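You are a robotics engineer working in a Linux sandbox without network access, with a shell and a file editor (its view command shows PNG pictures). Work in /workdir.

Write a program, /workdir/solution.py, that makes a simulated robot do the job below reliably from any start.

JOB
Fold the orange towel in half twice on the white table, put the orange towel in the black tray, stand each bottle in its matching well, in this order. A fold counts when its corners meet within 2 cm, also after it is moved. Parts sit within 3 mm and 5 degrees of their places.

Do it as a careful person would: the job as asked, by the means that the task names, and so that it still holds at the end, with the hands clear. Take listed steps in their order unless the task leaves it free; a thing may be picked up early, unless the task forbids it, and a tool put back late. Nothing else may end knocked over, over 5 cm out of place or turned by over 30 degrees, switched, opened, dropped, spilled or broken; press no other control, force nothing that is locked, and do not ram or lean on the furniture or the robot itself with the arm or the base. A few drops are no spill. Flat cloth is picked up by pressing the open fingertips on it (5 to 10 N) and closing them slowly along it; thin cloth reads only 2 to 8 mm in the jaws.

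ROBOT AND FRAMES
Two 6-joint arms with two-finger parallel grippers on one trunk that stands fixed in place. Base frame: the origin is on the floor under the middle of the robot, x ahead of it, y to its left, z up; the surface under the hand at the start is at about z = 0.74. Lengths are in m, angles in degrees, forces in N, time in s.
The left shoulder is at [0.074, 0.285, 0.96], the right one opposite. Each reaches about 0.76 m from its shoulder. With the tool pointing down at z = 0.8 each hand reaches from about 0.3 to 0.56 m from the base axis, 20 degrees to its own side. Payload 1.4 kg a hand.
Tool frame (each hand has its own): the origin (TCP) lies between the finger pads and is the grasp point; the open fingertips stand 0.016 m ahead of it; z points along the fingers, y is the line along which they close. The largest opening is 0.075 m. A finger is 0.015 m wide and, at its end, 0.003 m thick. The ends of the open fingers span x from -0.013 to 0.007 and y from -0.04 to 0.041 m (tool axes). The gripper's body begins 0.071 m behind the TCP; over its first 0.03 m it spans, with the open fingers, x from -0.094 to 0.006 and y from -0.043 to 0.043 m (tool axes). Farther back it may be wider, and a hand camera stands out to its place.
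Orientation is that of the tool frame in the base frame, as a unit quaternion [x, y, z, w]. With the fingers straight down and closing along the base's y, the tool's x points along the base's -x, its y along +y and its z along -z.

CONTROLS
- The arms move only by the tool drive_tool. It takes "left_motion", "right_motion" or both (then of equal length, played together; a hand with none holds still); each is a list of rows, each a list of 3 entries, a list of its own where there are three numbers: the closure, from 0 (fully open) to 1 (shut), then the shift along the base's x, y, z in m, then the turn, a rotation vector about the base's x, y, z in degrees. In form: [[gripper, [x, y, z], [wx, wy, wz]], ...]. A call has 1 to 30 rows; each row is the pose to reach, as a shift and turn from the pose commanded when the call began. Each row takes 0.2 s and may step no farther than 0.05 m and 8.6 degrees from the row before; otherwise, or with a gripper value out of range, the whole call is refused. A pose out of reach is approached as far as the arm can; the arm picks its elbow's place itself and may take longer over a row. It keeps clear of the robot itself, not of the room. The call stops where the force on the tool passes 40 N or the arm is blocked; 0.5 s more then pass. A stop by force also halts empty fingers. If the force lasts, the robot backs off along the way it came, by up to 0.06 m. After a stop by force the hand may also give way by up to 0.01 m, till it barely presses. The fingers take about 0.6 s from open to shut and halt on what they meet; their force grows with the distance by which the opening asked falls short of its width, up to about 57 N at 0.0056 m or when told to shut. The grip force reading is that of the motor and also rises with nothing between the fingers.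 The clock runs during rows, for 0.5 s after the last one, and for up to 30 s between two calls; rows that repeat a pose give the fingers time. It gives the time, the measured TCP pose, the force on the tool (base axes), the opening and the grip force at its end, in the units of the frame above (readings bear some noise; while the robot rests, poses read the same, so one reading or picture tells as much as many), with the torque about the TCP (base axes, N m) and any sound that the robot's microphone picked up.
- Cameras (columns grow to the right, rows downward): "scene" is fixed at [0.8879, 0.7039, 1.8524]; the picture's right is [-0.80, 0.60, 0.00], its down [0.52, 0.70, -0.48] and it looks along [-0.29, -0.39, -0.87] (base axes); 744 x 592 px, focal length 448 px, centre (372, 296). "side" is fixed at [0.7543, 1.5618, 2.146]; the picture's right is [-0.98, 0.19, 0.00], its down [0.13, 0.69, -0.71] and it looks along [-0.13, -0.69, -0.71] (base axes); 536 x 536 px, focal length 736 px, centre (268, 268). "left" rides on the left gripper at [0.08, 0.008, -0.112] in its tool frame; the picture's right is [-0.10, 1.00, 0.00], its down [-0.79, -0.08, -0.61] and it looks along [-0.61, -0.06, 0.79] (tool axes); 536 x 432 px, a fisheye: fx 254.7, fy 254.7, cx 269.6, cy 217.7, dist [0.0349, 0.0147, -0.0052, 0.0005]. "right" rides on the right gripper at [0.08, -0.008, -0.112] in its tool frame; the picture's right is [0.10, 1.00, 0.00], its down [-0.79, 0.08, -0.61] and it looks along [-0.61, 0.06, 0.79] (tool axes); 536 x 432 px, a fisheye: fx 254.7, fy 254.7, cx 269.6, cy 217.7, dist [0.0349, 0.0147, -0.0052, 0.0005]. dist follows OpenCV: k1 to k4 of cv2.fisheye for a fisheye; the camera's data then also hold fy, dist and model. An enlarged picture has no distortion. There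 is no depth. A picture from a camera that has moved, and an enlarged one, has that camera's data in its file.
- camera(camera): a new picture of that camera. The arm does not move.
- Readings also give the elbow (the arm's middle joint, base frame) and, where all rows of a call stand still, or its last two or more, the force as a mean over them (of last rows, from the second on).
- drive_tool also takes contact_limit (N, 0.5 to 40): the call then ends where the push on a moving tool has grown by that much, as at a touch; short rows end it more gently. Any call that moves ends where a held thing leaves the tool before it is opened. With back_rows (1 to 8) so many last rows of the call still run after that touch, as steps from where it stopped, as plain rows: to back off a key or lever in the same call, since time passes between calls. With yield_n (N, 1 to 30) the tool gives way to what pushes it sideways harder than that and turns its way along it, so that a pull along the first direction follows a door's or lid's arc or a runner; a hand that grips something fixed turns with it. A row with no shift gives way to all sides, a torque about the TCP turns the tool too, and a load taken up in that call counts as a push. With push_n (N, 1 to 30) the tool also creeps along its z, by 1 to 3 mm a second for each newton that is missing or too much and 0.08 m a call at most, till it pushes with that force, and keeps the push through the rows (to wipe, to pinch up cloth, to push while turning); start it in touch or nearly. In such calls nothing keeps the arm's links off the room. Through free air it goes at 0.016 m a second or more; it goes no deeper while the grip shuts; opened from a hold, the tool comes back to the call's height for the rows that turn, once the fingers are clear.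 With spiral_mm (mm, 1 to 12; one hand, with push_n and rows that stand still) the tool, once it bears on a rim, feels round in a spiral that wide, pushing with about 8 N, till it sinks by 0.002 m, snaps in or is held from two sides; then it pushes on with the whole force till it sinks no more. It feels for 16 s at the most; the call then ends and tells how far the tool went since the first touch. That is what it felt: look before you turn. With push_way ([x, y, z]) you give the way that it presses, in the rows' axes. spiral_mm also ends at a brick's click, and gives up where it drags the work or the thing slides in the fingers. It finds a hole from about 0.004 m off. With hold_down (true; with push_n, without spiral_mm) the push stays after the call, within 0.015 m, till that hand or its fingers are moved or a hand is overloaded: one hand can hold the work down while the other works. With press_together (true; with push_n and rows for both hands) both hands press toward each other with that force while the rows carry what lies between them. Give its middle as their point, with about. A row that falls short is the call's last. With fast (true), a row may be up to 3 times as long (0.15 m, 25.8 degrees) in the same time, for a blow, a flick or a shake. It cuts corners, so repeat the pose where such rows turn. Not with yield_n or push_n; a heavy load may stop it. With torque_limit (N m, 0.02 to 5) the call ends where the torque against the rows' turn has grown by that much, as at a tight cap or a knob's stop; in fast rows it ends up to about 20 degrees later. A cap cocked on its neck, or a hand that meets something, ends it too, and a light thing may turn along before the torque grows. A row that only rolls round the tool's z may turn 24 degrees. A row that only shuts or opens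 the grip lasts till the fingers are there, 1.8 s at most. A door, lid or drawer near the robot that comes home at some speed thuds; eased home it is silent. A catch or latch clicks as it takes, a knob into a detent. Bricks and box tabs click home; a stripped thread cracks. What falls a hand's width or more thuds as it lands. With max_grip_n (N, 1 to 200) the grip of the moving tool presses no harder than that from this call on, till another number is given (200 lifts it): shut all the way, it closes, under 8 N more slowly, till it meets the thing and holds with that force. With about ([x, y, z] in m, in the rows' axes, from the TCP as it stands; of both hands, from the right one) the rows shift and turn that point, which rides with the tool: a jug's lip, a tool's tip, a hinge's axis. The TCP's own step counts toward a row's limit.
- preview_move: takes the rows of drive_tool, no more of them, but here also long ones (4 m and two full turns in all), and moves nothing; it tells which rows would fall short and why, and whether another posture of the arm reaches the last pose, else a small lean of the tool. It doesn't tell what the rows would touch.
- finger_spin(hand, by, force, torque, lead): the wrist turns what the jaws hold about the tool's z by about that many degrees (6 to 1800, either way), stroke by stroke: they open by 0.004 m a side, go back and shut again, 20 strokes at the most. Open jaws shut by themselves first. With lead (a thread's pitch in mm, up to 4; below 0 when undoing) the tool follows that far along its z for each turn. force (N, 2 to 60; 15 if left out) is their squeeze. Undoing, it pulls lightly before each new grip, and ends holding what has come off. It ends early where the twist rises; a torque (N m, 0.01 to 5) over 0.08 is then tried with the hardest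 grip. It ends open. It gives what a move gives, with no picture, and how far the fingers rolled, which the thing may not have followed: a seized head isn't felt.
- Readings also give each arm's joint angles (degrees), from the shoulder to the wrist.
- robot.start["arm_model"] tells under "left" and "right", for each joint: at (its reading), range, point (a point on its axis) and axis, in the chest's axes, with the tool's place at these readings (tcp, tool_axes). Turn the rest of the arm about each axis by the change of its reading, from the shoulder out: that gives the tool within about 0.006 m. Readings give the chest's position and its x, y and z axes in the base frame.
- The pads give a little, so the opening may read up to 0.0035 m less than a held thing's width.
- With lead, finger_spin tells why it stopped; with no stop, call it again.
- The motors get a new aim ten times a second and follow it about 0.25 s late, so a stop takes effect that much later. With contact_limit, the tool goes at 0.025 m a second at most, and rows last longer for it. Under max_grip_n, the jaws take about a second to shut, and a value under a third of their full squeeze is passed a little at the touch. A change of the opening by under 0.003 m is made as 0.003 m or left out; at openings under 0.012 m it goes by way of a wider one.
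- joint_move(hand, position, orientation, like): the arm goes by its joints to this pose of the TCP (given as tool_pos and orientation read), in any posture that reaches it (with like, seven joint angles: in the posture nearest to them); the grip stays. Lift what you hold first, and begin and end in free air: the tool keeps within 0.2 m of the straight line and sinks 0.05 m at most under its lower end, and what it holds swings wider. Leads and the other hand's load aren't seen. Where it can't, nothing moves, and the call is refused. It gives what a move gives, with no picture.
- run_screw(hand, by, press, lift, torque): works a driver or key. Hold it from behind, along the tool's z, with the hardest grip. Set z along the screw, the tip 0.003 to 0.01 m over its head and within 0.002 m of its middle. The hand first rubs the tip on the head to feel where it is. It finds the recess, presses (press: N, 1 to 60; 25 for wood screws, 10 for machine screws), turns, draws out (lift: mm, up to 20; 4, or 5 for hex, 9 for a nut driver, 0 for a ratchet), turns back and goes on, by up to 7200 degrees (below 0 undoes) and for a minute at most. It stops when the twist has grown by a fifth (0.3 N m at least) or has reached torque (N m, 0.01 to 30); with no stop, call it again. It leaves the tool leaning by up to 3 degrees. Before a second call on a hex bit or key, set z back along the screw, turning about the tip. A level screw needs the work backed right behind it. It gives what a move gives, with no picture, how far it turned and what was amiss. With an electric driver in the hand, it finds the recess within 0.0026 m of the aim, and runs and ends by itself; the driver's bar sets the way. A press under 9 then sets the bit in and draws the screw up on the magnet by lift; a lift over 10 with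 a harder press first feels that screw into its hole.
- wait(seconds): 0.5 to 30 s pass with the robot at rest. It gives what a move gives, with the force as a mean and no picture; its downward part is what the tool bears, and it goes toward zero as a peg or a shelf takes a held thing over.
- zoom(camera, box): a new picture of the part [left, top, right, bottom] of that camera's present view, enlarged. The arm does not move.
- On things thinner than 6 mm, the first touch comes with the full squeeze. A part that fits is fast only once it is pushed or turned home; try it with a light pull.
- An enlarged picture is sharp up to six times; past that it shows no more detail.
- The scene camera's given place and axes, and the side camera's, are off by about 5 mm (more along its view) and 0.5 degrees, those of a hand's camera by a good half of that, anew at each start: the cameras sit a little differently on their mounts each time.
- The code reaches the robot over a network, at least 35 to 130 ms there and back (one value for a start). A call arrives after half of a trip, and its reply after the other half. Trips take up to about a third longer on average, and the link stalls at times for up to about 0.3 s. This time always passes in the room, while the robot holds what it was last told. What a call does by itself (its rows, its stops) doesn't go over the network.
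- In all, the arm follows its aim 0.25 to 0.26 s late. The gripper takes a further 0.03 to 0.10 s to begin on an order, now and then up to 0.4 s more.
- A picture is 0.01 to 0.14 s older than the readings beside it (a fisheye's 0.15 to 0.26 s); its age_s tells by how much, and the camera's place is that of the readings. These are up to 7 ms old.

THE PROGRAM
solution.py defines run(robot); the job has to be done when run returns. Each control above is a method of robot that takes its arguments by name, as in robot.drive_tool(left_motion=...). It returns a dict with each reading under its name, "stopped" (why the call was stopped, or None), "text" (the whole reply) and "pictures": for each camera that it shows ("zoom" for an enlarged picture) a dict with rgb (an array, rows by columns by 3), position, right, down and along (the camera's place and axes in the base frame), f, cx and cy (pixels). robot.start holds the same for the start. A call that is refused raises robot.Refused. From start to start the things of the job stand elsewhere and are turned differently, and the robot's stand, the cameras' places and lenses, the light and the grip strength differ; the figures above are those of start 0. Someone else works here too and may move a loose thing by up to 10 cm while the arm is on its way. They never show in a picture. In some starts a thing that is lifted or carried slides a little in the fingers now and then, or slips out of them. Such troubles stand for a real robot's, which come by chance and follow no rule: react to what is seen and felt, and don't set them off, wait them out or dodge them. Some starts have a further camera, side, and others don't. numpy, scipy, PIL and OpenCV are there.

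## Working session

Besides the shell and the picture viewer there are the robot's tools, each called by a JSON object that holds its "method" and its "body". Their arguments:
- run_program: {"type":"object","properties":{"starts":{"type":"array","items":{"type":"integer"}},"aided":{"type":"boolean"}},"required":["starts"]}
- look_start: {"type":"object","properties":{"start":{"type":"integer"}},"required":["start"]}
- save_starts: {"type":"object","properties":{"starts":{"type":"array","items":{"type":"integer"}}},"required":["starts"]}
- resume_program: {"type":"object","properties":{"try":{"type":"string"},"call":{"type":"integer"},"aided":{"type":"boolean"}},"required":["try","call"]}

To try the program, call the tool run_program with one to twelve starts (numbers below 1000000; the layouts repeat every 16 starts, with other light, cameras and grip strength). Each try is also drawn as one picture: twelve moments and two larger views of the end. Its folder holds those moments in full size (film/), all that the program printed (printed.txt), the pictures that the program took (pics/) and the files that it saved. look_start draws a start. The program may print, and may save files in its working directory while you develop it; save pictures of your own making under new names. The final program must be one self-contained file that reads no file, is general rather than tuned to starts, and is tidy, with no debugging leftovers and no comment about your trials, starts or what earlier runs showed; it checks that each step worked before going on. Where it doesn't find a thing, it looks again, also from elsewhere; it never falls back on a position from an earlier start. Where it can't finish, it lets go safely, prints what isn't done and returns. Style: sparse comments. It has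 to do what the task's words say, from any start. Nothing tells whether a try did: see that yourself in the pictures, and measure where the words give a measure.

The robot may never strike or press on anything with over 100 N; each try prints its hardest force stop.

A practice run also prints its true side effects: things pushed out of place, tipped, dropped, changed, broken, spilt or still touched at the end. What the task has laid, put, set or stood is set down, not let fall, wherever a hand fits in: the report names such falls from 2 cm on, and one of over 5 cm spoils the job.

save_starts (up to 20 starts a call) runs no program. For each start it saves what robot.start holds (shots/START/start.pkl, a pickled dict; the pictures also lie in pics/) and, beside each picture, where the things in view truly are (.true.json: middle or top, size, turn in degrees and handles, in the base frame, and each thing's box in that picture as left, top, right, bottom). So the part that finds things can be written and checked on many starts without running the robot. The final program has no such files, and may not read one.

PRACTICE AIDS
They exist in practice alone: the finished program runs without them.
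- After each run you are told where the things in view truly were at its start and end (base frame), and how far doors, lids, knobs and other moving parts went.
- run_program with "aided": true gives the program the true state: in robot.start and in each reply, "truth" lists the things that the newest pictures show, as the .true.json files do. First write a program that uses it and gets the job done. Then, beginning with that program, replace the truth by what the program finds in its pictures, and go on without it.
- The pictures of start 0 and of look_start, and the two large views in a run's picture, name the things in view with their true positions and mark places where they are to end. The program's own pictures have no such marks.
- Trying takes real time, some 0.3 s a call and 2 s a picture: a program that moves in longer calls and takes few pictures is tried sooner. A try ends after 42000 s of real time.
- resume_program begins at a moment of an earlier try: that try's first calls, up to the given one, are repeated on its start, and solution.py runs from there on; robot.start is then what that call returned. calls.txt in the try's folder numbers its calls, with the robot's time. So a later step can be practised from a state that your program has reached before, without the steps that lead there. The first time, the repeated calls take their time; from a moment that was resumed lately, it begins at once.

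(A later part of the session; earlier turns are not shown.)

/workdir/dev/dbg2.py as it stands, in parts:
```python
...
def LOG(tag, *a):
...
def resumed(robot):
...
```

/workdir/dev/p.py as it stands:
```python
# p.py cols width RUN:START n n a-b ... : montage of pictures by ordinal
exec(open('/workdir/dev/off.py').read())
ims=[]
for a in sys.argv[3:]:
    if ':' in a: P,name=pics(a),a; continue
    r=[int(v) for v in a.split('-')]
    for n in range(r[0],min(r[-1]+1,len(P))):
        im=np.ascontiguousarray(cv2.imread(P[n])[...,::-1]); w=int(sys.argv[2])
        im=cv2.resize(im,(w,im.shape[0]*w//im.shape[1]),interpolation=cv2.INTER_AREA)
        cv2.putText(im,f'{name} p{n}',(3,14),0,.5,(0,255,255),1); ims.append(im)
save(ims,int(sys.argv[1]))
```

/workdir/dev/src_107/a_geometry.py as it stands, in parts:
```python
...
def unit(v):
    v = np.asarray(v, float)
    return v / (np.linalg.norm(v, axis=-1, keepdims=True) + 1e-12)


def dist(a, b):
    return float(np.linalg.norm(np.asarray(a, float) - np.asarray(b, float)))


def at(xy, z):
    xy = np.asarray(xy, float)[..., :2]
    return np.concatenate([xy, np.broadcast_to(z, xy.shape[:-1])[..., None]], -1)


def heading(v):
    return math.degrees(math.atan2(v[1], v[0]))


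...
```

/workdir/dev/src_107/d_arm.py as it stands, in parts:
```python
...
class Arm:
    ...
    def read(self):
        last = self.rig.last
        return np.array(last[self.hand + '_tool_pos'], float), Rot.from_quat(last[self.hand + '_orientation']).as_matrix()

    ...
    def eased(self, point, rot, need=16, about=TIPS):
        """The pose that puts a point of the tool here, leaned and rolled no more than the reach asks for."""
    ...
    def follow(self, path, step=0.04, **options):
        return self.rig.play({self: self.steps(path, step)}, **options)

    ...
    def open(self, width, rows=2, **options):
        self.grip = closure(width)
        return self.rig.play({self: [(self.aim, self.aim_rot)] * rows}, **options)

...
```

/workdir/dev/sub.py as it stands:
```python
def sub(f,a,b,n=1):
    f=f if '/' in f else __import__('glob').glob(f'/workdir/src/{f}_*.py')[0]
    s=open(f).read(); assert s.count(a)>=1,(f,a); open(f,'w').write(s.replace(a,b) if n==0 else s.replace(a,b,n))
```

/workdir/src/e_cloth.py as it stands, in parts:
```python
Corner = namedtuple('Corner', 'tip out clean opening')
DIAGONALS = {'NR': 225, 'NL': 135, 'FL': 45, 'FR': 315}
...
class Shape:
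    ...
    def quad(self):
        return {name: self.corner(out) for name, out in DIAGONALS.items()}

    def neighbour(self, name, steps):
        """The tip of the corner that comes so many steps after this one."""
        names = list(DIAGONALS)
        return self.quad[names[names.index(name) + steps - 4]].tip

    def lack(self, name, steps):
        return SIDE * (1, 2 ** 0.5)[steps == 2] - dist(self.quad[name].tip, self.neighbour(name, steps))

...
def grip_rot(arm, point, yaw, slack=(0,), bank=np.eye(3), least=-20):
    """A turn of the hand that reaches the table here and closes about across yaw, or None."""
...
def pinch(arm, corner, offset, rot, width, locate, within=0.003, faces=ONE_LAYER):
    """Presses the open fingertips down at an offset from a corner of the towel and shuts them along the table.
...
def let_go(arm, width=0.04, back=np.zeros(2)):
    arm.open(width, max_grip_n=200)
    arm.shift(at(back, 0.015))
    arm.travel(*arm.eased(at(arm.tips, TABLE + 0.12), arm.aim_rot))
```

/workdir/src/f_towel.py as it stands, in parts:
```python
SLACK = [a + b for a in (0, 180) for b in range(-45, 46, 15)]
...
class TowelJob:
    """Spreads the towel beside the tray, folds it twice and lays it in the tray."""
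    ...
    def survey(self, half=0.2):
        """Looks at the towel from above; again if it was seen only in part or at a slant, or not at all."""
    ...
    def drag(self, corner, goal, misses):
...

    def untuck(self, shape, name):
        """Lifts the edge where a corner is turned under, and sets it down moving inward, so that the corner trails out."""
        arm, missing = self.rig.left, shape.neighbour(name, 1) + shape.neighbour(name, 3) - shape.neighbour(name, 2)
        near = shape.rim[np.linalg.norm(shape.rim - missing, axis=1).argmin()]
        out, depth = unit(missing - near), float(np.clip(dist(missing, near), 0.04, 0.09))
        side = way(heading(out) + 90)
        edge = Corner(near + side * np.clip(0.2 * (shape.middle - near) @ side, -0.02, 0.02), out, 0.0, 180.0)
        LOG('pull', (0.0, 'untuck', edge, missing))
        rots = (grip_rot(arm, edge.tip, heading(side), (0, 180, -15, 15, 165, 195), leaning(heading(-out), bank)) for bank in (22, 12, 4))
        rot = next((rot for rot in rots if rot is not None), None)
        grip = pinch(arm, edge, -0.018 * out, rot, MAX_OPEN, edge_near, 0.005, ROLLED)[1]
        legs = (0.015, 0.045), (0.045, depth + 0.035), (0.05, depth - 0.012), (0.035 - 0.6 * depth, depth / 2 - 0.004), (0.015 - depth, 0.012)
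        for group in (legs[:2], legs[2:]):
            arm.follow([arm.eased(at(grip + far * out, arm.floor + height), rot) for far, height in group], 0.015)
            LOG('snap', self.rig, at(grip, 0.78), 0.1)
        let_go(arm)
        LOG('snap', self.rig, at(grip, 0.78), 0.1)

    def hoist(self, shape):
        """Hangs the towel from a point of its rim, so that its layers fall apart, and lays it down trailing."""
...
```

```bash
cd /workdir; cat runs/111_start1/log.txt | cut -c1-200 | head -50; cat runs/112_start13/log.txt | cut -c1-200 | head -40; cat dev/off.py
```

```text
[3 p1] mount left [-5.   1.3  0. ] 0.9000
[3 p1] shape 0.8612 0.0000 (((631 408) (297 454) (322 111) (678 137)) 0.8800)
[8 p2] hover right [-4.2  4.6]
[12 p3] touch right floor 0.7479 miss [ 2.9 -7.5] False (-0.3000 0.6000 7.3000)
[17 p4] touch right floor 0.7482 miss [-0.0973  0.8658] False (-1.7000 0.2000 4.8000)
[19 p4] shut right [8.9 6.5 3.6] (-2.2000 -1.2000 3.9000)
[20 p4] held right 0.0041
[24 p5] hover left [-15.3  -4.6]
[28 p6] touch left floor 0.7421 miss [6.2 6. ] False (-1.9000 1.1000 7.2000)
[33 p7] touch left floor 0.7421 miss [-3.1 -1.9] False (-0.5000 0.1000 4.0000)
[38 p8] touch left floor 0.7422 miss [-1.4193 -1.0844] False (-1.2000 -0.8000 5.5000)
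[40 p8] shut left [15.   4.   2.7] (-0.1000 -0.6000 7.5000)
[41 p8] held left 0.0061
[41 p8] insets (0.0249 0.0206) 0.3412 94.6603 (11.1207 -1.3380)
   raw [[600, 413, 743], [316, 444, 765], [346, 114, 768], [650, 139, 743]]
[42 p9] snap (316 444 765) (30 -330 3) (600 413 743) (50 -274 0)
   raw [[428, 422, 804], [467, 435, 1089], [458, 96, 1077], [453, 107, 775]]
[47 p10] snap (453 107 775) (5 -11 302) (428 422 804) (39 13 285)
[47 p10] hands ([ 462.7  108.4 1088.4] [ 461.6  414.5 1089.4])
   raw [[335, 415, 743], [306, 433, 954], [300, 90, 962], [413, 100, 744]]
[49 p11] snap (413 100 744) (-113 -10 218) (335 415 743) (-29 18 211)
[52 p12] lower right [0.4387 0.0787] (([0.4064 0.0997] 1.0000))
[54 p13] lower left [0.4387 0.4357] (([0.364 0.42 ] 0.0000))
   raw [[451, 446, 804], [465, 433, 1089], [459, 94, 1078], [469, 100, 775]]
[57 p14] snap (469 100 775) (-10 -6 303) (451 446 804) (14 -13 285)
[57 p14] hands ([ 464.3  107.2 1088.2] [ 460.6  411.9 1088.6])
   raw [[370, 453, 745], [305, 432, 954], [298, 91, 963], [424, 101, 744]]
[59 p15] snap (424 101 744) (-126 -10 219) (370 453 745) (-65 -21 209)
[62 p16] lower right [0.4387 0.0787] (([0.4172 0.1013] 1.0000))
[64 p17] lower left [0.4387 0.4357] (([0.3612 0.455 ] 0.9155))
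[64 p17] edge 0.3581 98.9962
[68 p18] lower right [ 3.3 -0.8] [-0.3 -5.3 -4. ]
[70 p19] lower left [0.9 2.6] [ 1.6  1.3 -3.6]
[71 p19] tips (([-56.6   7.7  13.9] 0.0041 -15 11) ([-50.8 -41.   18.3] 0.0058 -31 -1))
   raw [[383, 453, 744], [316, 437, 756], [368, 89, 758], [421, 101, 744]]
[72 p20] snap (421 101 744) (-53 -12 14) (383 453 744) (-67 -16 12)
   raw [[389, 453, 743], [420, 438, 750], [414, 87, 753], [418, 100, 744]]
[75 p21] snap (418 100 744) (-4 -13 9) (389 453 743) (31 -15 7)
[83 p23] shape 0.5182 0.0000 (((389 453) (422 437) (418 88) (422 101)) 0.5300)
[83 p23] oblong (0.1889 0.3724) 0.9388 90.6717
   raw [[389, 453, 743], [422, 437, 748], [418, 88, 752], [422, 101, 744]]
[84 p24] snap (422 101 744) (-4 -13 8) (389 453 743) (33 -16 5)
[84 p24] end 294.9000
[3 p1] shape 0.8049 0.0000 (((675 435) (327 390) (345 60) (640 189)) 0.8300)
[8 p2] mount right [0.0387 1.4289 0.    ] 0.9667
[8 p2] hover right [0. 8.]
[12 p3] touch right floor 0.7451 miss [ 2.1 -3.8] False (-0.1000 1.1000 5.9000)
[17 p4] touch right floor 0.7454 miss [-2.2 -0.7] False (-0.4000 0.9000 4.4000)
[19 p4] shut right [7.9 3.5 2.2] (0.5000 0.8000 5.5000)
[20 p4] held right 0.0054
[24 p5] hover left [-11.6  -3.6]
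[28 p6] touch left floor 0.7414 miss [-1.0045 -1.3527] False (-1.5000 0.4000 7.2000)
[30 p6] shut left [11.6  2.2  2. ] (-2.2000 0.4000 10.6000)
[31 p6] held left 0.0045
[31 p6] insets (0.0234 0.0214) 0.3331 95.3356 (3.5799 -1.1967)
   raw [[639, 429, 743], [341, 376, 767], [371, 61, 793], [629, 175, 743]]
[32 p7] snap (629 175 743) (-258 -114 50) (639 429 743) (-298 -53 24)
   raw [[523, 366, 788], [522, 372, 1092], [495, 38, 1094], [535, 49, 814]]
[37 p8] snap (535 49 814) (-40 -11 280) (523 366 788) (-1 6 304)
[37 p8] hands ([ 526.2   64.  1086. ] [ 524.   363.  1090.8])
   raw [[438, 358, 743], [360, 373, 958], [344, 38, 984], [385, 12, 745]]
[39 p9] snap (385 12 745) (-41 26 239) (438 358 743) (-78 15 215)
[42 p10] lower right [0.5003 0.032 ] ()
   raw [[521, 367, 787], [523, 372, 1093], [496, 36, 1096], [531, 21, 817]]
[45 p11] snap (531 21 817) (-35 15 279) (521 367 787) (2 5 306)
[45 p11] hands ([ 526.9   62.7 1088.7] [ 526.1  362.9 1090.9])
   raw [[442, 355, 743], [361, 374, 959], [344, 38, 985], [395, 11, 745]]
[47 p12] snap (395 11 745) (-51 27 240) (442 355 743) (-81 19 216)
[50 p13] lower right [0.5003 0.032 ] ()
   raw [[514, 366, 788], [521, 372, 1093], [495, 36, 1096], [513, 30, 814]]
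[53 p14] snap (513 30 814) (-18 6 282) (514 366 788) (7 6 305)
[53 p14] hands ([ 525.4   62.4 1089.2] [ 523.3  363.1 1091.4])
   raw [[440, 353, 743], [363, 373, 959], [345, 36, 982], [382, 7, 745]]
[55 p15] snap (382 7 745) (-37 29 237) (440 353 743) (-77 20 216)
[58 p16] lower right [0.5003 0.032 ] ()
   raw [[509, 367, 783], [519, 372, 1090], [495, 36, 1090], [503, 25, 808]]
[61 p17] snap (503 25 808) (-8 11 282) (509 367 783) (10 5 307)
[61 p17] hands ([ 525.2   62.1 1082.9] [ 521.9  362.6 1088.2])
   raw [[454, 347, 743], [362, 374, 959], [345, 36, 982], [415, 52, 747]]
[63 p18] snap (415 52 747) (-70 -16 235) (454 347 743) (-92 27 216)
[66 p19] lower right [0.5003 0.032 ] ()
[66 p19] crash Traceback (most recent call last):
  File "solution.py", line 2039, in run
import sys,json,glob,os,pickle,time
exec(''.join(open(f).read() for f in sorted(glob.glob('/workdir/src/[a-h]*.py'))))
np.set_printoptions(precision=4,suppress=True,linewidth=200)
def pic_of(f):
    j=json.load(open(f[:-4]+'.json')); j['rgb']=cv2.imread(f)[...,::-1]; return j
def tool_of(pic,hand):
    s=1 if hand=='right' else -1
    r,a=unit([0.10*s,1.0,0]),unit([-0.61,0.06*s,0.79]); a=unit(a-r*(a@r)); M=np.array([r,np.cross(a,r),a]).T
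    R=np.array([pic['right'],pic['down'],pic['along']]).T@M.T
    return np.array(pic['position'])-R@[.08,-.008*s,-.112],R
def load(f,hand='right',width=.075):
    if not os.path.exists(os.path.dirname(f)+f'/000_{hand}.png'):
        import shutil; [shutil.copy(g,os.path.dirname(f)) for g in glob.glob(sorted(glob.glob('/workdir/runs/*_start'+f.split('_start')[-1].split('/')[0]+f'/pics/000_{hand}.png'))[0][:-4]+'.*')]
    p=pic_of(f); v=View(p,balance(pic_of(os.path.dirname(f)+f'/000_{hand}.png')['rgb'])); v.raw=np.ascontiguousarray(p['rgb'])
    v.tcp,v.R=tool_of(p,hand)
    if 'hide_hand' in globals(): hide_hand(v,v.tcp,v.R,width)
    return v
def draw(v,lines,im=None,col=(0,255,255),k=1):
    im=cv2.resize(v.raw,None,fx=k,fy=k,interpolation=cv2.INTER_CUBIC) if im is None else im
    for p,s in lines: cv2.polylines(im,[(((v.project(p)+.5)*k-.5)*8).astype(np.int32)],False,col,1,cv2.LINE_AA,3)
    return im
def save(ims,cols,w=None,out='/tmp/m.png'):
    w=w or ims[0].shape[1]; ims=[cv2.resize(i,(w,int(i.shape[0]*w/i.shape[1])),interpolation=cv2.INTER_AREA) for i in ims]
    h=max(i.shape[0] for i in ims); ims=[np.pad(i,((0,h-i.shape[0]),(0,0),(0,0))) for i in ims]
    ims+=[ims[0]*0]*(-len(ims)%cols)
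    cv2.imwrite(out,np.vstack([np.hstack(ims[k:k+cols]) for k in range(0,len(ims),cols)])[...,::-1])
def pics(d):
    d=d if '/' in d else glob.glob(f'/workdir/runs/{d.replace(":","_start")}')[0]
    P=sorted([f for f in glob.glob(d+'/pics/*.png') if '/000_' not in f],key=lambda f:int(os.path.basename(f).split('_')[0]))
    import re; n=int(re.findall(r'^\[\d+ p(\d+)\]',open(d+'/log.txt').read(),re.M)[-1]) if os.path.exists(d+'/log.txt') else len(P)
    return [None]+P[max(0,len(P)-n):]
LOG=lambda *a: None
def calibrated(f,s,hand='right',width=.075):
    """A saved picture as a View in the calibrated frame."""
    v=load(f,hand,width); arms,tray=pickle.load(open(f'/workdir/dev/starts/{s}_cal.pkl','rb')); st=pickle.load(open(f'/workdir/dev/starts/{s}.pkl','rb'))
    k=Kinematics(st['arm_model'][hand],np.array([0,0,.96])); p,R=k.offset_pose(v.tcp,v.R,arms[hand][0])
    v.pos,v.rot,v.tcp,v.R=p+R@((v.pos-v.tcp)@v.R+arms[hand][1]),R@v.R.T@v.rot,p,R
    v.tray=Tray(tray['middle'],0); vars(v.tray).update(tray)
    return v
```

```bash
cd /workdir; python3 dev/p.py 4 360 111:1 10 13 14 17 112:13 8 10 11 13
```

```text
(no output)
```

View /tmp/m.png

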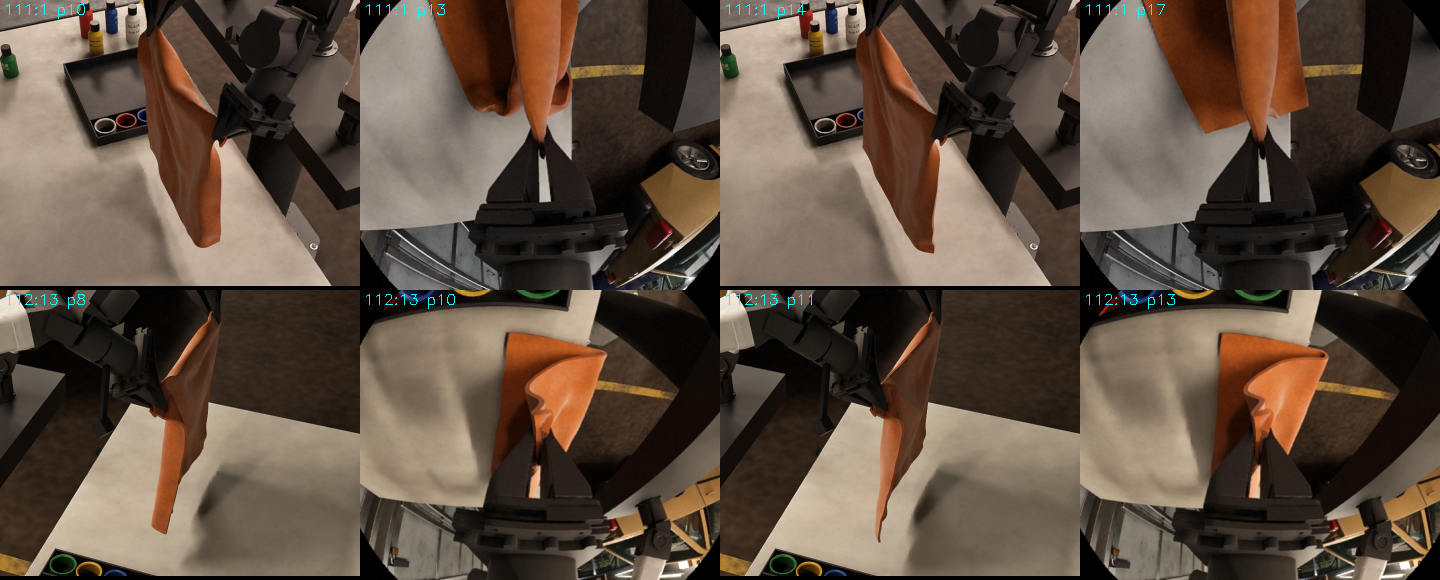

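```bash
cd /workdir; grep -n "def untuck" -A22 dev/src_107/f_towel.py; grep -n "def untuck" -A22 runs/110_start4/solution.py 2>/dev/null | head -30; ls runs/110_start4; python3 dev/p.py 4 360 110:4 30 32 33 34 110:9 24 26 27 28 110:2 30 32 33 34
```

```text
1232:    def untuck(self, corner):
1233-        """Lifts the towel some way in from a corner, so that what is tucked in there falls out, and lays it back."""
1234-        arm, offset = self.rig.left, -0.055 * corner.out
1235-        rot = grip_rot(arm, corner.tip + offset, heading(corner.out) + 90, SLACK)
1236-        grip = pinch(arm, corner, offset, rot, 0.07, None, 1)[1]
1237-        legs = (0.01, 0.06), (0.045, 0.14), (0.045, 0.14), (0.02, 0.1), (-0.015, 0.055), (-0.03, 0.015)
1238-        for i in (0, 3):
1239-            arm.follow([arm.eased(at(grip + out * corner.out, arm.floor + height), rot) for out, height in legs[i:i + 3]], 0.02)
1240-            LOG('snap', self.rig, at(grip, 0.8), 0.17)
1241-        let_go(arm)
1242-
1243-    def hoist(self, shape):
1244-        """Hangs the towel from a point of its rim, so that its layers fall apart, and lays it down trailing."""
1245-        arm = self.rig.left
1246-        corners = [shape.extreme(way(out)) for out in np.roll((225, 135, 315, 45), -self.hoists)]
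1247-        corners = [corner for corner in corners if corner.tip[0] > max(self.brink, 0.2) and self.tip_rot(corner) is not None]
1248-        corner = (corners or [Corner(shape.middle, way(0), 0.0, 180.0)])[0]
1249-        self.hoists += 1
1250-        LOG('pull', (0.0, 'hoist', corner, self.low))
1251-        pinch(arm, corner, -0.025 * corner.out, self.tip_rot(corner), 0.07, None, 1)
1252-        rot, legs = arm.aim_rot, [(0.12, 0.2, 0.3), (0.25, 0.27, 0.47), (0.25, 0.27, 0.47)]
1253-        carry(self.rig, {arm: [arm.eased(at(self.low + leg[:2], TABLE + leg[2]), rot) for leg in legs]}, 0.035)
1254-        LOG('snap', self.rig, at(self.low + [0.25, 0.27], 0.98), 0.3)
calls.txt
film
film.png
log.txt
marks.pkl
pics
printed.txt
solution.py
```

View /tmp/m.png

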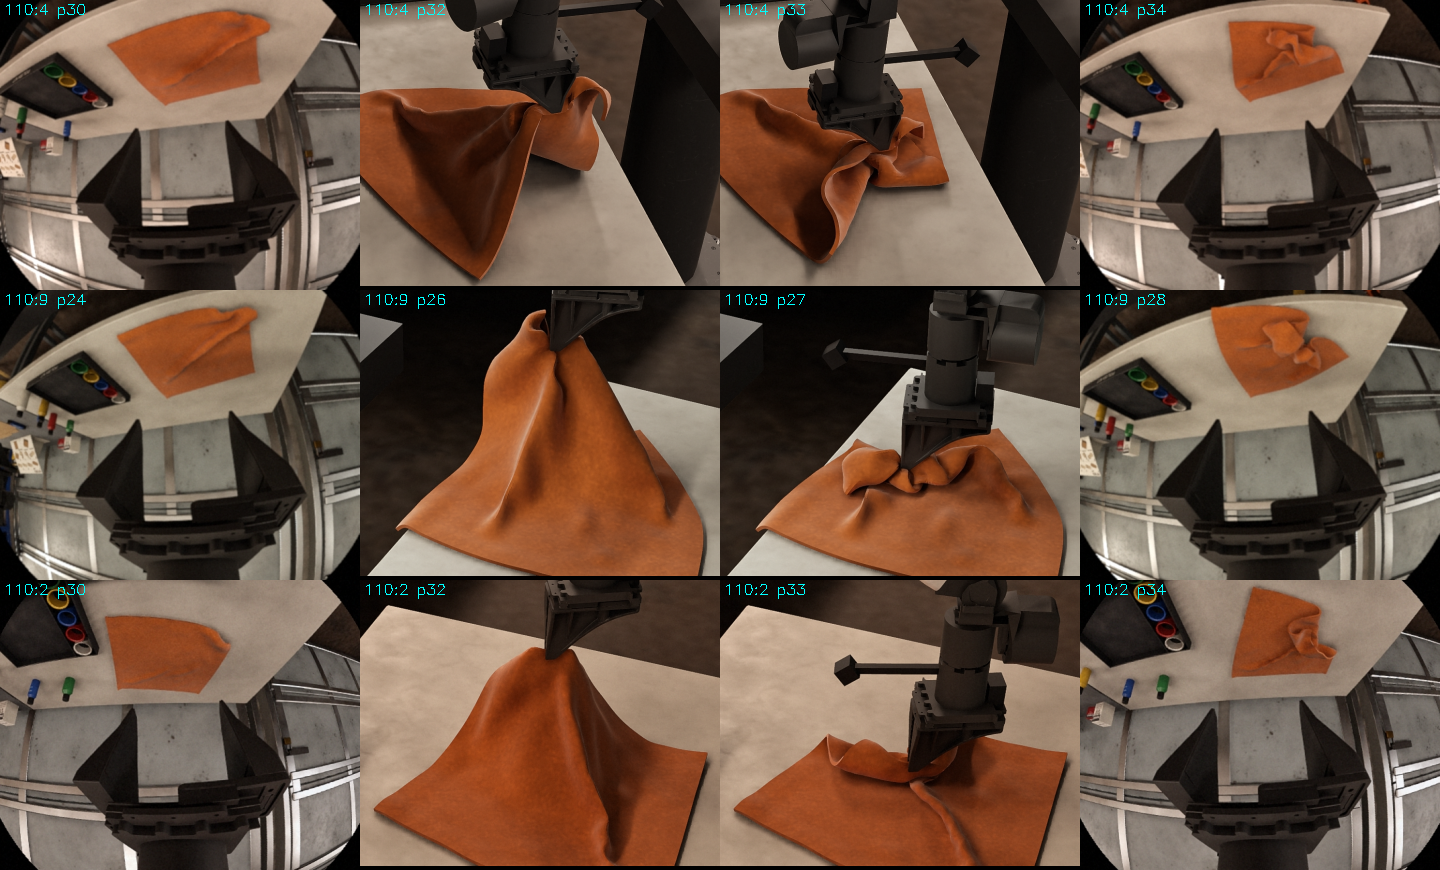

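```bash
cd /workdir; cp -r src dev/src_114; cat > /tmp/e.py <<'EOF'
exec(open('dev/sub.py').read())
s=open('src/f_towel.py').read()
a=s.index("    def untuck(self"); b=s.index("    def hoist(self")
s=s[:a]+'''    def untuck(self, shape, name):
        """Lifts the towel beyond a corner that is turned under, so that this falls out, and sets it down with the corner trailing."""
        arm, missing = self.rig.left, shape.neighbour(name, 1) + shape.neighbour(name, 3) - shape.neighbour(name, 2)
        out = unit(missing - shape.neighbour(name, 2))
        reach = 0.18
        spot = Corner(missing - (reach - 0.03) * out, out, 0.0, 180.0)
        LOG('pull', (0.0, 'untuck', spot, missing))
        grip = pinch(arm, spot, -0.03 * out, grip_rot(arm, spot.tip, heading(out) + 90, SLACK), 0.06, None, 1)[1]
        rot, legs = arm.aim_rot, [(0.02, 0.07), (0.07, 0.18), (0.07, 0.18), (0.03, 0.135), (-0.03, 0.1), (-0.075, 0.05), (-0.095, 0.02)]
        for group in (legs[:3], legs[3:5], legs[5:]):
            arm.follow([arm.eased(at(grip + far * out, arm.floor + height), rot) for far, height in group], 0.02)
            LOG('snap', self.rig, at(grip, 0.8), 0.2)
        let_go(arm)

'''+s[b:]
open('src/f_towel.py','w').write(s)
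EOF
python3 /tmp/e.py; cat > dev/s_ut.py <<'EOF'


def stage(robot):
    rig, tray = resumed(robot)
    job = TowelJob(rig, tray)
    shape = job.survey()
    name = max(DIAGONALS, key=lambda end: sum(shape.lack(end, k) for k in (1, 2, 3)))
    missing = shape.neighbour(name, 1) + shape.neighbour(name, 3) - shape.neighbour(name, 2)
    job.untuck(shape, name)
    shape = job.survey()
    job.drag(shape.quad[name], missing + 0.01 * shape.quad[name].out, 0)
    job.survey()
EOF
bash dev/mk.sh ut; cat dev/utv.sh
```

```text
2073 solution.py
cd /workdir; a=""; for d in $(ls -d runs/[0-9]* | sort -V | tail -$1); do f=$d/log.txt; grep 'shape\|pull\|crash\|Setback\|held' $f | cut -c1-130; a="$a $(basename $d | sed 's/_start/:/') $(grep '\] snap\|\] shape' $f | sed 's/.* p\([0-9]*\)\].*/\1/' | uniq | head -5)"; done; python3 dev/p.py 5 260 $a
```

{"method": "resume_program", "body": {"try": "110_start1", "call": 115, "aided": true}}

```text
start 1: the program ran to its end; ended at 250 s after 47 calls; force stops 0; side effects: none; picture: runs/115_start1/film.png
truly, at the start (base frame, m): orange towel middle [0.506, 0.284, 0.761], its own corners [[0.497, 0.341, 0.743], [0.38, 0.297, 0.743], [0.609, 0.182, 0.745], [0.541, 0.387, 0.744]], 31% lying open; white table top [0.6, 0.065, 0.74], turned -90.0 degrees; black tray top [0.42, -0.158, 0.744], turned -90.0 degrees; glaze bottle middle [0.331, -0.355, 0.795], turned 174.0 degrees; polish bottle middle [0.449, -0.423, 0.795], turned 26.0 degrees; sealant bottle middle [0.375, -0.418, 0.79], turned -113.0 degrees; compound bottle middle [0.449, -0.331, 0.79], turned 153.0 degrees; wax bottle middle [0.698, -0.322, 0.785], turned 121.0 degrees; black tray middle [0.42, -0.125, 0.755], turned -90.0 degrees
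truly, at the end (base frame, m): orange towel middle [0.526, 0.362, 0.758], its own corners [[0.494, 0.446, 0.758], [0.377, 0.459, 0.743], [0.486, 0.21, 0.749], [0.663, 0.469, 0.743]], 30% lying open; white table top [0.6, 0.065, 0.74], turned -90.0 degrees; black tray top [0.42, -0.158, 0.744], turned -90.0 degrees; glaze bottle middle [0.331, -0.355, 0.795], turned 174.0 degrees; polish bottle middle [0.449, -0.423, 0.795], turned 26.0 degrees; sealant bottle middle [0.375, -0.418, 0.79], turned -113.0 degrees; compound bottle middle [0.449, -0.331, 0.79], turned 153.0 degrees; wax bottle middle [0.698, -0.322, 0.785], turned 121.0 degrees; black tray middle [0.42, -0.125, 0.755], turned -90.0 degrees
```

{"method": "resume_program", "body": {"try": "110_start13", "call": 162, "aided": true}}

```text
start 13: the program ran to its end; ended at 324 s after 49 calls; force stops 0; side effects: none; picture: runs/116_start13/film.png
truly, at the start (base frame, m): orange towel middle [0.463, 0.168, 0.761], its own corners [[0.446, 0.237, 0.743], [0.363, 0.152, 0.743], [0.596, 0.103, 0.743], [0.467, 0.261, 0.757]], 29% lying open; white table top [0.65, 0.015, 0.74], turned -90.0 degrees; black tray top [0.47, -0.208, 0.744], turned -90.0 degrees; glaze bottle middle [0.339, -0.383, 0.795], turned 102.0 degrees; polish bottle middle [0.507, -0.378, 0.795], turned -86.0 degrees; sealant bottle middle [0.317, -0.462, 0.79], turned 25.0 degrees; compound bottle middle [0.4, -0.479, 0.79], turned -57.0 degrees; wax bottle middle [0.639, -0.391, 0.785], turned -43.0 degrees; black tray middle [0.47, -0.175, 0.755], turned -90.0 degrees
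truly, at the end (base frame, m): orange towel middle [0.584, 0.198, 0.755], its own corners [[0.754, 0.205, 0.746], [0.453, 0.271, 0.743], [0.681, 0.071, 0.747], [0.643, 0.162, 0.745]], 38% lying open; white table top [0.65, 0.015, 0.74], turned -90.0 degrees; black tray top [0.47, -0.208, 0.744], turned -90.0 degrees; glaze bottle middle [0.339, -0.383, 0.795], turned 102.0 degrees; polish bottle middle [0.507, -0.378, 0.795], turned -86.0 degrees; sealant bottle middle [0.317, -0.462, 0.79], turned 25.0 degrees; compound bottle middle [0.4, -0.479, 0.79], turned -57.0 degrees; wax bottle middle [0.639, -0.391, 0.785], turned -43.0 degrees; black tray middle [0.47, -0.175, 0.755], turned -90.0 degrees
```

```bash
cd /workdir; bash dev/utv.sh 2
```

```text
[3 p1] shape 0.8625 0.0000 (((631 408) (297 454) (322 111) (678 137)) 0.8800)
[3 p1] pull 0.0000 untuck [0.5444 0.3707] 0.0000 [0.6411 0.4853]
[12 p2] held left 0.0041
[27 p7] shape 0.2987 0.0000 (((522 430) (417 487) (410 222) (700 343)) 0.3000)
[36 p8] held left 0.0043
[46 p10] shape 0.2952 0.0000 (((494 446) (377 459) (486 210) (663 469)) 0.3000)
[3 p1] shape 0.8055 0.0000 (((675 435) (327 390) (345 60) (640 189)) 0.8300)
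[3 p1] pull 0.0000 untuck [0.5825 0.1875] 0.0000 [0.6996 0.0937]
[12 p2] held left 0.0032
[27 p7] shape 0.3809 0.0000 (((746 186) (459 299) (605 37) (625 154)) 0.3900)
[38 p9] held left 0.0034
[48 p11] shape 0.3520 0.0000 (((754 205) (453 271) (681 71) (643 162)) 0.3800)
```

View /tmp/m.png

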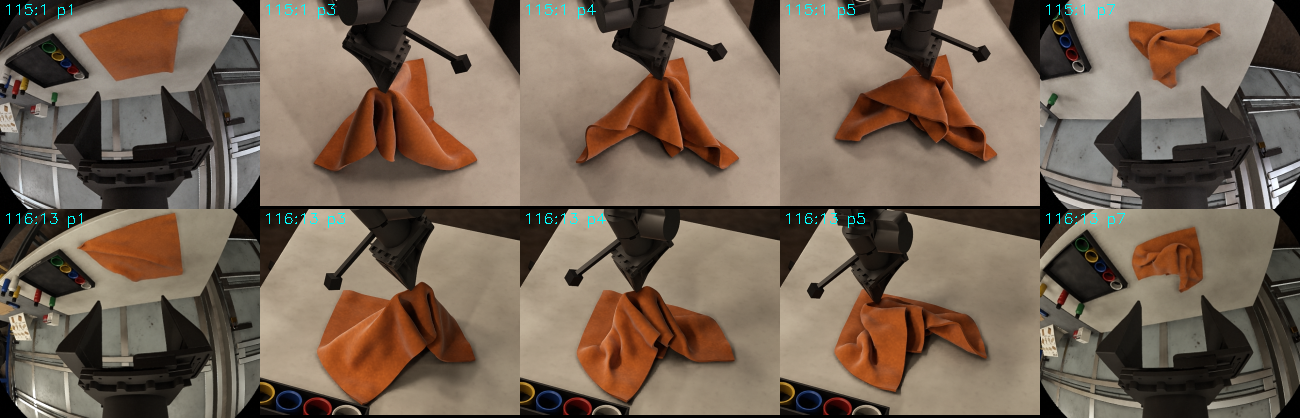

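```bash
cd /workdir; cat > /tmp/e.py <<'EOF'
exec(open('dev/sub.py').read())
s=open('src/f_towel.py').read()
a=s.index("    def untuck(self"); b=s.index("    def hoist(self")
s=s[:a]+'''    def untuck(self, shape, name):
        """Lifts the edge beyond a corner that is turned under, so that this falls out, and sets it down with the corner trailing."""
        arm, opposite = self.rig.left, shape.neighbour(name, 2)
        ends = [shape.neighbour(name, k) for k in (1, 3)]
        missing = sum(ends) - opposite
        depths = [np.linalg.norm(shape.rim - missing, axis=1)[(shape.rim - missing) @ unit(opposite - end) < 0.02 + 0 * k].min() for k, end in enumerate(ends[::-1])]
        near = shape.rim[np.linalg.norm(shape.rim - missing, axis=1).argmin()]
        end = max(ends, key=lambda end: unit(end - missing) @ unit(near - missing))
        back, depth = unit(end - missing), dist(near, missing)
        reach = float(np.clip(2 * (near - missing) @ back + 0.045, 0.1, 0.17))
        spot = shape.rim[np.linalg.norm(shape.rim - missing - reach * back, axis=1).argmin()]
        spot = Corner(spot, unit(end - opposite), 0.0, 180.0)
        LOG('pull', (0.0, 'untuck', spot, missing))
        LOG('reach', reach, depth, near)
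        grip = pinch(arm, spot, -0.018 * spot.out, grip_rot(arm, spot.tip, heading(spot.out), SLACK), 0.055, None, 1)[1]
        hang = reach - 0.02
        rot, legs = arm.aim_rot, [(0.0, 0.05, 0.01), (-0.01, hang + 0.015, 0.03), (-0.01, hang + 0.015, 0.03), (0.03, hang - 0.025, 0.03), (0.65 * hang, 0.55 * hang, 0.02), (hang, 0.018, 0.01)]
        for group in (legs[:3], legs[3:5], legs[5:]):
            arm.follow([arm.eased(at(grip + far * back + out * spot.out, arm.floor + height), rot) for far, height, out in group], 0.02)
            LOG('snap', self.rig, at(grip, 0.8), 0.17)
        let_go(arm)

'''+s[b:]
s=s.replace("        depths = [np.linalg.norm(shape.rim - missing, axis=1)[(shape.rim - missing) @ unit(opposite - end) < 0.02 + 0 * k].min() for k, end in enumerate(ends[::-1])]\n","")
open('src/f_towel.py','w').write(s)
EOF
python3 /tmp/e.py; bash dev/mk.sh ut
```

```text
2080 solution.py
```

{"method": "resume_program", "body": {"try": "110_start1", "call": 115, "aided": true}}

```text
start 1: the program ran to its end; ended at 213 s after 25 calls; force stops 0; side effects: none; picture: runs/117_start1/film.png
truly, at the start (base frame, m): orange towel middle [0.506, 0.284, 0.761], its own corners [[0.497, 0.341, 0.743], [0.38, 0.297, 0.743], [0.609, 0.182, 0.745], [0.541, 0.387, 0.744]], 31% lying open; white table top [0.6, 0.065, 0.74], turned -90.0 degrees; black tray top [0.42, -0.158, 0.744], turned -90.0 degrees; glaze bottle middle [0.331, -0.355, 0.795], turned 174.0 degrees; polish bottle middle [0.449, -0.423, 0.795], turned 26.0 degrees; sealant bottle middle [0.375, -0.418, 0.79], turned -113.0 degrees; compound bottle middle [0.449, -0.331, 0.79], turned 153.0 degrees; wax bottle middle [0.698, -0.322, 0.785], turned 121.0 degrees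; black tray middle [0.42, -0.125, 0.755], turned -90.0 degrees
truly, at the end (base frame, m): orange towel middle [0.539, 0.301, 0.748], its own corners [[0.694, 0.326, 0.756], [0.386, 0.472, 0.743], [0.397, 0.131, 0.75], [0.74, 0.23, 0.743]], 65% lying open; white table top [0.6, 0.065, 0.74], turned -90.0 degrees; black tray top [0.42, -0.158, 0.744], turned -90.0 degrees; glaze bottle middle [0.331, -0.355, 0.795], turned 174.0 degrees; polish bottle middle [0.449, -0.423, 0.795], turned 26.0 degrees; sealant bottle middle [0.375, -0.418, 0.79], turned -113.0 degrees; compound bottle middle [0.449, -0.331, 0.79], turned 153.0 degrees; wax bottle middle [0.698, -0.322, 0.785], turned 121.0 degrees; black tray middle [0.42, -0.125, 0.755], turned -90.0 degrees
```

{"method": "resume_program", "body": {"try": "110_start13", "call": 162, "aided": true}}

```text
start 13: the program ran to its end; ended at 282 s after 25 calls; force stops 0; side effects: none; picture: runs/118_start13/film.png
truly, at the start (base frame, m): orange towel middle [0.463, 0.168, 0.761], its own corners [[0.446, 0.237, 0.743], [0.363, 0.152, 0.743], [0.596, 0.103, 0.743], [0.467, 0.261, 0.757]], 29% lying open; white table top [0.65, 0.015, 0.74], turned -90.0 degrees; black tray top [0.47, -0.208, 0.744], turned -90.0 degrees; glaze bottle middle [0.339, -0.383, 0.795], turned 102.0 degrees; polish bottle middle [0.507, -0.378, 0.795], turned -86.0 degrees; sealant bottle middle [0.317, -0.462, 0.79], turned 25.0 degrees; compound bottle middle [0.4, -0.479, 0.79], turned -57.0 degrees; wax bottle middle [0.639, -0.391, 0.785], turned -43.0 degrees; black tray middle [0.47, -0.175, 0.755], turned -90.0 degrees
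truly, at the end (base frame, m): orange towel middle [0.58, 0.285, 0.749], its own corners [[0.778, 0.319, 0.743], [0.433, 0.397, 0.743], [0.497, 0.074, 0.754], [0.75, 0.304, 0.764]], 60% lying open; white table top [0.65, 0.015, 0.74], turned -90.0 degrees; black tray top [0.47, -0.208, 0.744], turned -90.0 degrees; glaze bottle middle [0.339, -0.383, 0.795], turned 102.0 degrees; polish bottle middle [0.507, -0.378, 0.795], turned -86.0 degrees; sealant bottle middle [0.317, -0.462, 0.79], turned 25.0 degrees; compound bottle middle [0.4, -0.479, 0.79], turned -57.0 degrees; wax bottle middle [0.639, -0.391, 0.785], turned -43.0 degrees; black tray middle [0.47, -0.175, 0.755], turned -90.0 degrees
```

```bash
cd /workdir; sed -i 's/head -5)/head -6)/; s/p.py 5 260/p.py 6 250/; s/|held/|held\\|reach/' dev/utv.sh; bash dev/utv.sh 2
```

```text
[3 p1] shape 0.8630 0.0000 (((631 408) (297 454) (322 111) (678 137)) 0.8800)
[3 p1] pull 0.0000 untuck [0.6428 0.3612] 0.0000 [0.6401 0.4836]
[3 p1] reach 0.1235 0.0393 [0.6407 0.4443]
[12 p2] held left 0.0043
[24 p6] shape 0.6394 0.0000 (((694 326) (386 472) (397 131) (740 230)) 0.6500)
[24 p6] crash Traceback (most recent call last):
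    job.drag(shape.quad[name], missing + 0.01 * shape.quad[name].out, 0)
    raise Setback('the towel is out of reach')
<run_path>.Setback: the towel is out of reach
[3 p1] shape 0.8049 0.0000 (((675 435) (327 390) (345 60) (640 189)) 0.8300)
[3 p1] pull 0.0000 untuck [0.6672 0.2613] 0.0000 [0.6983 0.093 ]
[3 p1] reach 0.1700 0.0937 [0.6543 0.1758]
[12 p2] held left 0.0040
[24 p6] shape 0.5538 0.0000 (((778 319) (433 397) (497 74) (750 304)) 0.6000)
[24 p6] crash Traceback (most recent call last):
    job.drag(shape.quad[name], missing + 0.01 * shape.quad[name].out, 0)
    raise Setback('the towel is out of reach')
<run_path>.Setback: the towel is out of reach
```

View /tmp/m.png

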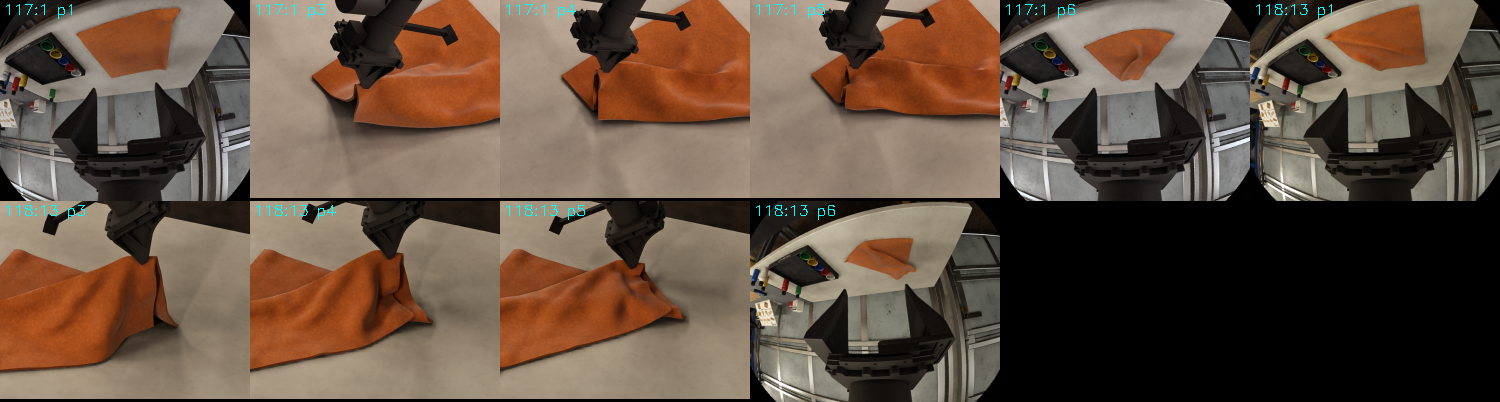

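```bash
cd /workdir; cat dev/s2.py; python3 dev/s2.py 110 | cut -c1-220
```

```text
# s2.py RUN [starts]: corner offsets after fold 1, after the swivel, after fold 2, before and after stowing
import sys,glob,re
for d in sorted(glob.glob(f'/workdir/runs/{sys.argv[1]}_start*'),key=lambda d:int(d.split('start')[-1])):
    if len(sys.argv)>2 and d.split('start')[-1] not in sys.argv[2:]: continue
    L=open(d+'/log.txt').read().split('\n'); out=[]
    for i,l in enumerate(L):
        if '] oblong' in l or '] stowed' in l:
            s=next((x for x in (L[i+1:i+3] if 'oblong' in l else L[i-1:i-3:-1]) if '] snap' in x),'')
            m=re.match(r'\[(\d+) p(\d+)\] snap (.*)',s)
            if m:
                t=m.group(3)
                t=re.sub(r'\(\d+ -?\d+ 7\d\d\) ','',t).replace('(','').replace(')',',').replace('ALL ','')
                out.append(f'{m.group(1)}:{"T" if "stowed" in l else ""} {t}')
        if '] setback' in l: out.append('!'+l.split('setback the')[-1][:22])
    print(d.split('start')[-1].rjust(3),' | '.join(out).replace(', ',',').replace(',,','').replace(', |',' |')[:330])
  1 485: -20 -5 7,1 -10 11,| 493: 10 0 12,5 -20 7,| 555: 28 10 -21 2,0 5 5,-3 1 13| 567: 27 20 8 4,-5 -2 5,-2 -6 14| 578: 30 -3 -6 4,11 18 5,6 -12 13| 589: 31 1 -7 4,-1 21 5,11 -8 13| 626:T 18 10 9 6,5 -8 9,15 -8 14
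  2 344: -1 -1 12,0 -8 6,| 356: 7 0 6,0 0 12,| 413: 18 0 1 7,9 -11 12,-9 -12 20| 424: 19 0 -1 9,7 11 13,16 -6 21| 435: 19 1 -1 8,-5 10 13,14 8 21| 467:T 18 -5 6 3,-3 7 8,8 16 15
  3 180: -7 -2 8,-5 -12 11,| 192: 11 -4 10,3 -7 8,| 254: 15 5 -6 3,-1 -2 10,-9 -1 16| 266: 21 4 5 4,2 -1 10,1 -16 15| 277: 25 -1 7 3,3 0 9,16 -12 15| 288: 26 -2 7 3,3 1 9,18 -9 14| 320:T 12 0 2 5,2 3 15,12 3 19
  4 322: -6 -3 7,3 -15 9,| 333: 16 2 8,4 -6 7,| 395: 16 6 -3 2,-10 1 10,-10 -1 16| 407: 17 6 2 2,-7 -8 10,-6 -10 17| 418: 18 6 4 3,-5 -9 11,-4 -11 18| 429: 18 6 3 2,-5 -9 10,-4 -12 17| 461:T 39 2 12 3,-4 -3 12,-2 -27 16
  7 ! towel is not where it | 167: 3 -3 10,2 -14 11,| 179: 14 2 10,3 3 11,| 236: 12 5 4 6,-2 3 11,-6 -1 20| 248: 15 -4 3 5,-4 -5 11,1 -11 21| 259: 16 -4 -4 6,3 -5 12,12 -3 22| 296:T 10 -6 -2 6,-3 0 13,4 1 18
  9 272: -8 -10 11,4 -13 15,| 283: 12 4 14,12 -9 11,| 340: 15 10 -6 5,6 2 8,-5 -4 22| 352: 19 8 9 5,-2 6 8,0 -8 20| 363: 20 5 11 5,-4 4 8,2 -9 20| 374: 21 8 9 5,-2 4 7,0 -10 20| 406:T 28 4 6 5,-6 1 6,-5 -20 20
 10 ! towel is not where it | ! fingers did not catch | 245: 2 -7 11,3 -10 4,| 256: 9 3 5,6 2 12,| 313: 16 1 3 8,5 -10 13,-10 -9 25| 324: 17 -3 0 8,7 8 13,12 -8 25| 335: 18 -1 -3 8,-3 9 13,14 4 25| 367:T 15 2 -2 6,1 9 16
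 11 ! fingers did not catch | 171: 1 -2 10,-4 -7 11,| 182: 7 -4 11,2 1 10,| 245: 16 2 2 6,5 -5 12,-9 2 22| 256: 19 -2 1 6,3 5 12,0 -14 22| 267: 19 -2 -2 6,-2 3 12,12 -10 23| 304:T 20 -2 -7 5,-3 -7 11,17 -11 18
 12 179: 1 3 13,-3 -14 14,| 190: 13 -4 12,-4 2 14,| 252: 12 0 1 6,0 -7 13,-10 0 24| 263: 13 -2 -1 6,6 0 13,0 -12 24| 274: 15 1 -1 6,2 6 12,13 -4 24| 317:T 21 5 -4 1,6 2 10,19 10 17| ! towel hangs out of th | ! blue bottl
 13 ! towel is out of reach | ! fingers did not catch | ! towel is out of reach | ! hand did not get down | ! hand did not get down | ! towel is not where it | ! towel would not lie f | ! tray is not to be see | ! tray i
 14 161: 10 3 11,-3 -9 11,| 172: 9 -3 9,-4 10 11,| 234: 14 -3 12 4,-2 8 11,-11 9 24| 245: 20 -11 -5 5,-8 -4 11,-9 -18 24| 256: 23 -6 -10 5,-5 -9 11,5 -22 24| 267: 23 0 -12 5,0 -11 11,15 -18 24| 304:T 16 1 -11 3,-6 -9 9,1
 15 172: -3 -2 6,-1 -10 12,| 184: 10 -1 11,3 -3 6,| 242: 6 4 -4 4,2 -1 9,0 -3 17| 253: 5 2 2 6,-1 1 11,1 -3 19| 264: 7 -2 2 6,0 -2 11,4 -2 19| 306:T 12 9 -6 0,3 3 24,4 5 30
```

```bash
cd /workdir; awk '/stage bottles/{p=1} p' runs/110_start14/log.txt | grep -v "spot\|lower\|straddle\|regard" | cut -c1-170 | tail -42
```

```text
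[432 p112] hover yellow [-5.6  0.5 -0.8] [-0.0061  0.0006  1.    ] [3.6 1.7 3. ]
[436 p113] route 0.3532 20 0.0688
[439 p114] sight 1.0000 [  6.2  41.3 -30.8] [ 0.6245 -0.3049] true [  8.4  39.  -29. ] 2
[442 p115] sight 0.9828 [  0.9  -3.3 -15.6] [ 0.1977 -0.5777] true [  2.4  -4.  -14. ] 1
[445 p116] sight 1.0000 [  0.7  -1.2 -16.4] [ 0.4231 -0.4131] true [  2.4  -2.  -15. ] 1
[452 p116] sunk 0.0252
[454 p116] plan green False -0.0007 0.0121 ((10.0000 75.0000) (50.0000 75.0000)) [ 0.4103 -0.327   0.74  ] [0. 0. 1.]
[457 p117] hover green [-3.4 -3.1  1.9] [0.0024 0.0139 0.9999] [3.2 0.8 0.9]
[467 p120] route 0.4335 24 0.0591
[477 p121] plan green True 0.0159 0.0157 ((10.0000 10.0000) (-0.0000 10.0000)) [0.3817 0.0408 0.744 ] [0. 0. 1.]
[480 p122] hover green [ 1.2  2.4 -1.2] [-0.0081 -0.0034  1.    ] [4.7 0.8 3.7]
[487 p124] route 0.3334 19 0.0691
[490 p125] sight 0.9785 [  5.2  42.  -35.3] [-0.3156  0.1175] true [  5.8  39.  -32. ] 1
[493 p126] sight 1.0000 [  3.3  -3.8 -16.4] [ 0.1145 -0.3529] true [  2.8  -5.  -13. ] 1
[496 p127] sight 1.0000 [  0.5  -1.8 -16.1] [ 0.1315 -0.3518] true [  0.8  -3.  -13. ] 1
[499 p128] sight 1.0000 [ -0.7  -0.4 -16.4] [ 0.4933 -0.3745] true [ -0.2  -1.  -14. ] 1
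[506 p128] sunk 0.0244
[508 p128] plan white True 0.0155 -0.0005 ((-29.9638 46.5911) (20.0000 45.0000)) [0.5961 0.0433 0.744 ] [0. 0. 1.]
[511 p129] hover white [ 0.6 -5.1 -1.6] [-0.0182  0.0193  0.9996] [3.5 1.3 2.2]
[515 p130] route 0.4268 24 0.0678
[518 p131] sight 0.5957 [ 28.   56.8 -39.6] [-1.1948 -0.3162] true [ 10.2  38.  -23. ] 3
[521 p132] sight 0.3333 [  1.3  -3.2 -15.4] [-0.3427  0.0495] true [-21.8 -30.    0. ] 2
[521 p132] setback the wells are not where they were
[521 p132] route 0.4661 26 0.0256
[522 p132] call right astray [113.9 447.   14.4] 44.4000 right hand out of reach, approached as far as the arm can: row 2 (row 2: the arm is stretched; short by 0.014 m a
[527 p133] inspect green 0.9800 0.9617 [-0.4496  0.1418 -0.308 ]
[527 p133] inspect yellow 0.9583 0.7724 [-2.   0.3  0.2]
[527 p133] inspect blue 1.0000 0.7947 [ 0.6333 -1.3863  0.5164]
[527 p133] inspect red 1.0000 0.7626 [ 1.0479 -0.8152  0.4273]
[527 p133] inspect white 0.3000 0.0000 [0. 0. 0.]
[530 p134] setback there is no room to move the white bottle
[535 p135] inspect green 0.9800 0.9998 [-1.2065 -0.7675  1.3544]
[535 p135] inspect yellow 0.9583 0.9390 [-0.8529 -0.0527  0.852 ]
[535 p135] inspect blue 1.0000 0.9697 [ 0.5556 -0.3214  0.3505]
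[535 p135] inspect red 1.0000 0.9590 [ 1.0195 -0.6229  0.6719]
[535 p135] inspect white 0.2500 0.0000 [0. 0. 0.]
[538 p136] plan white False 0.0153 0.0151 ((50.0000 65.0000) (30.0000 65.0000)) [ 0.4096 -0.3868  0.74  ] [0. 0. 1.]
[541 p137] setback the white bottle is not where it was
[543 p137] left (white)
   raw [[402, -207, 756], [409, -209, 750], [408, -198, 747], [418, -211, 762]]
[544 p138] snap ALL 16 (408 -198 747) ((1 -11 3) (-6 -9 9) (10 -13 15))
[544 p138] end 770.9000
```

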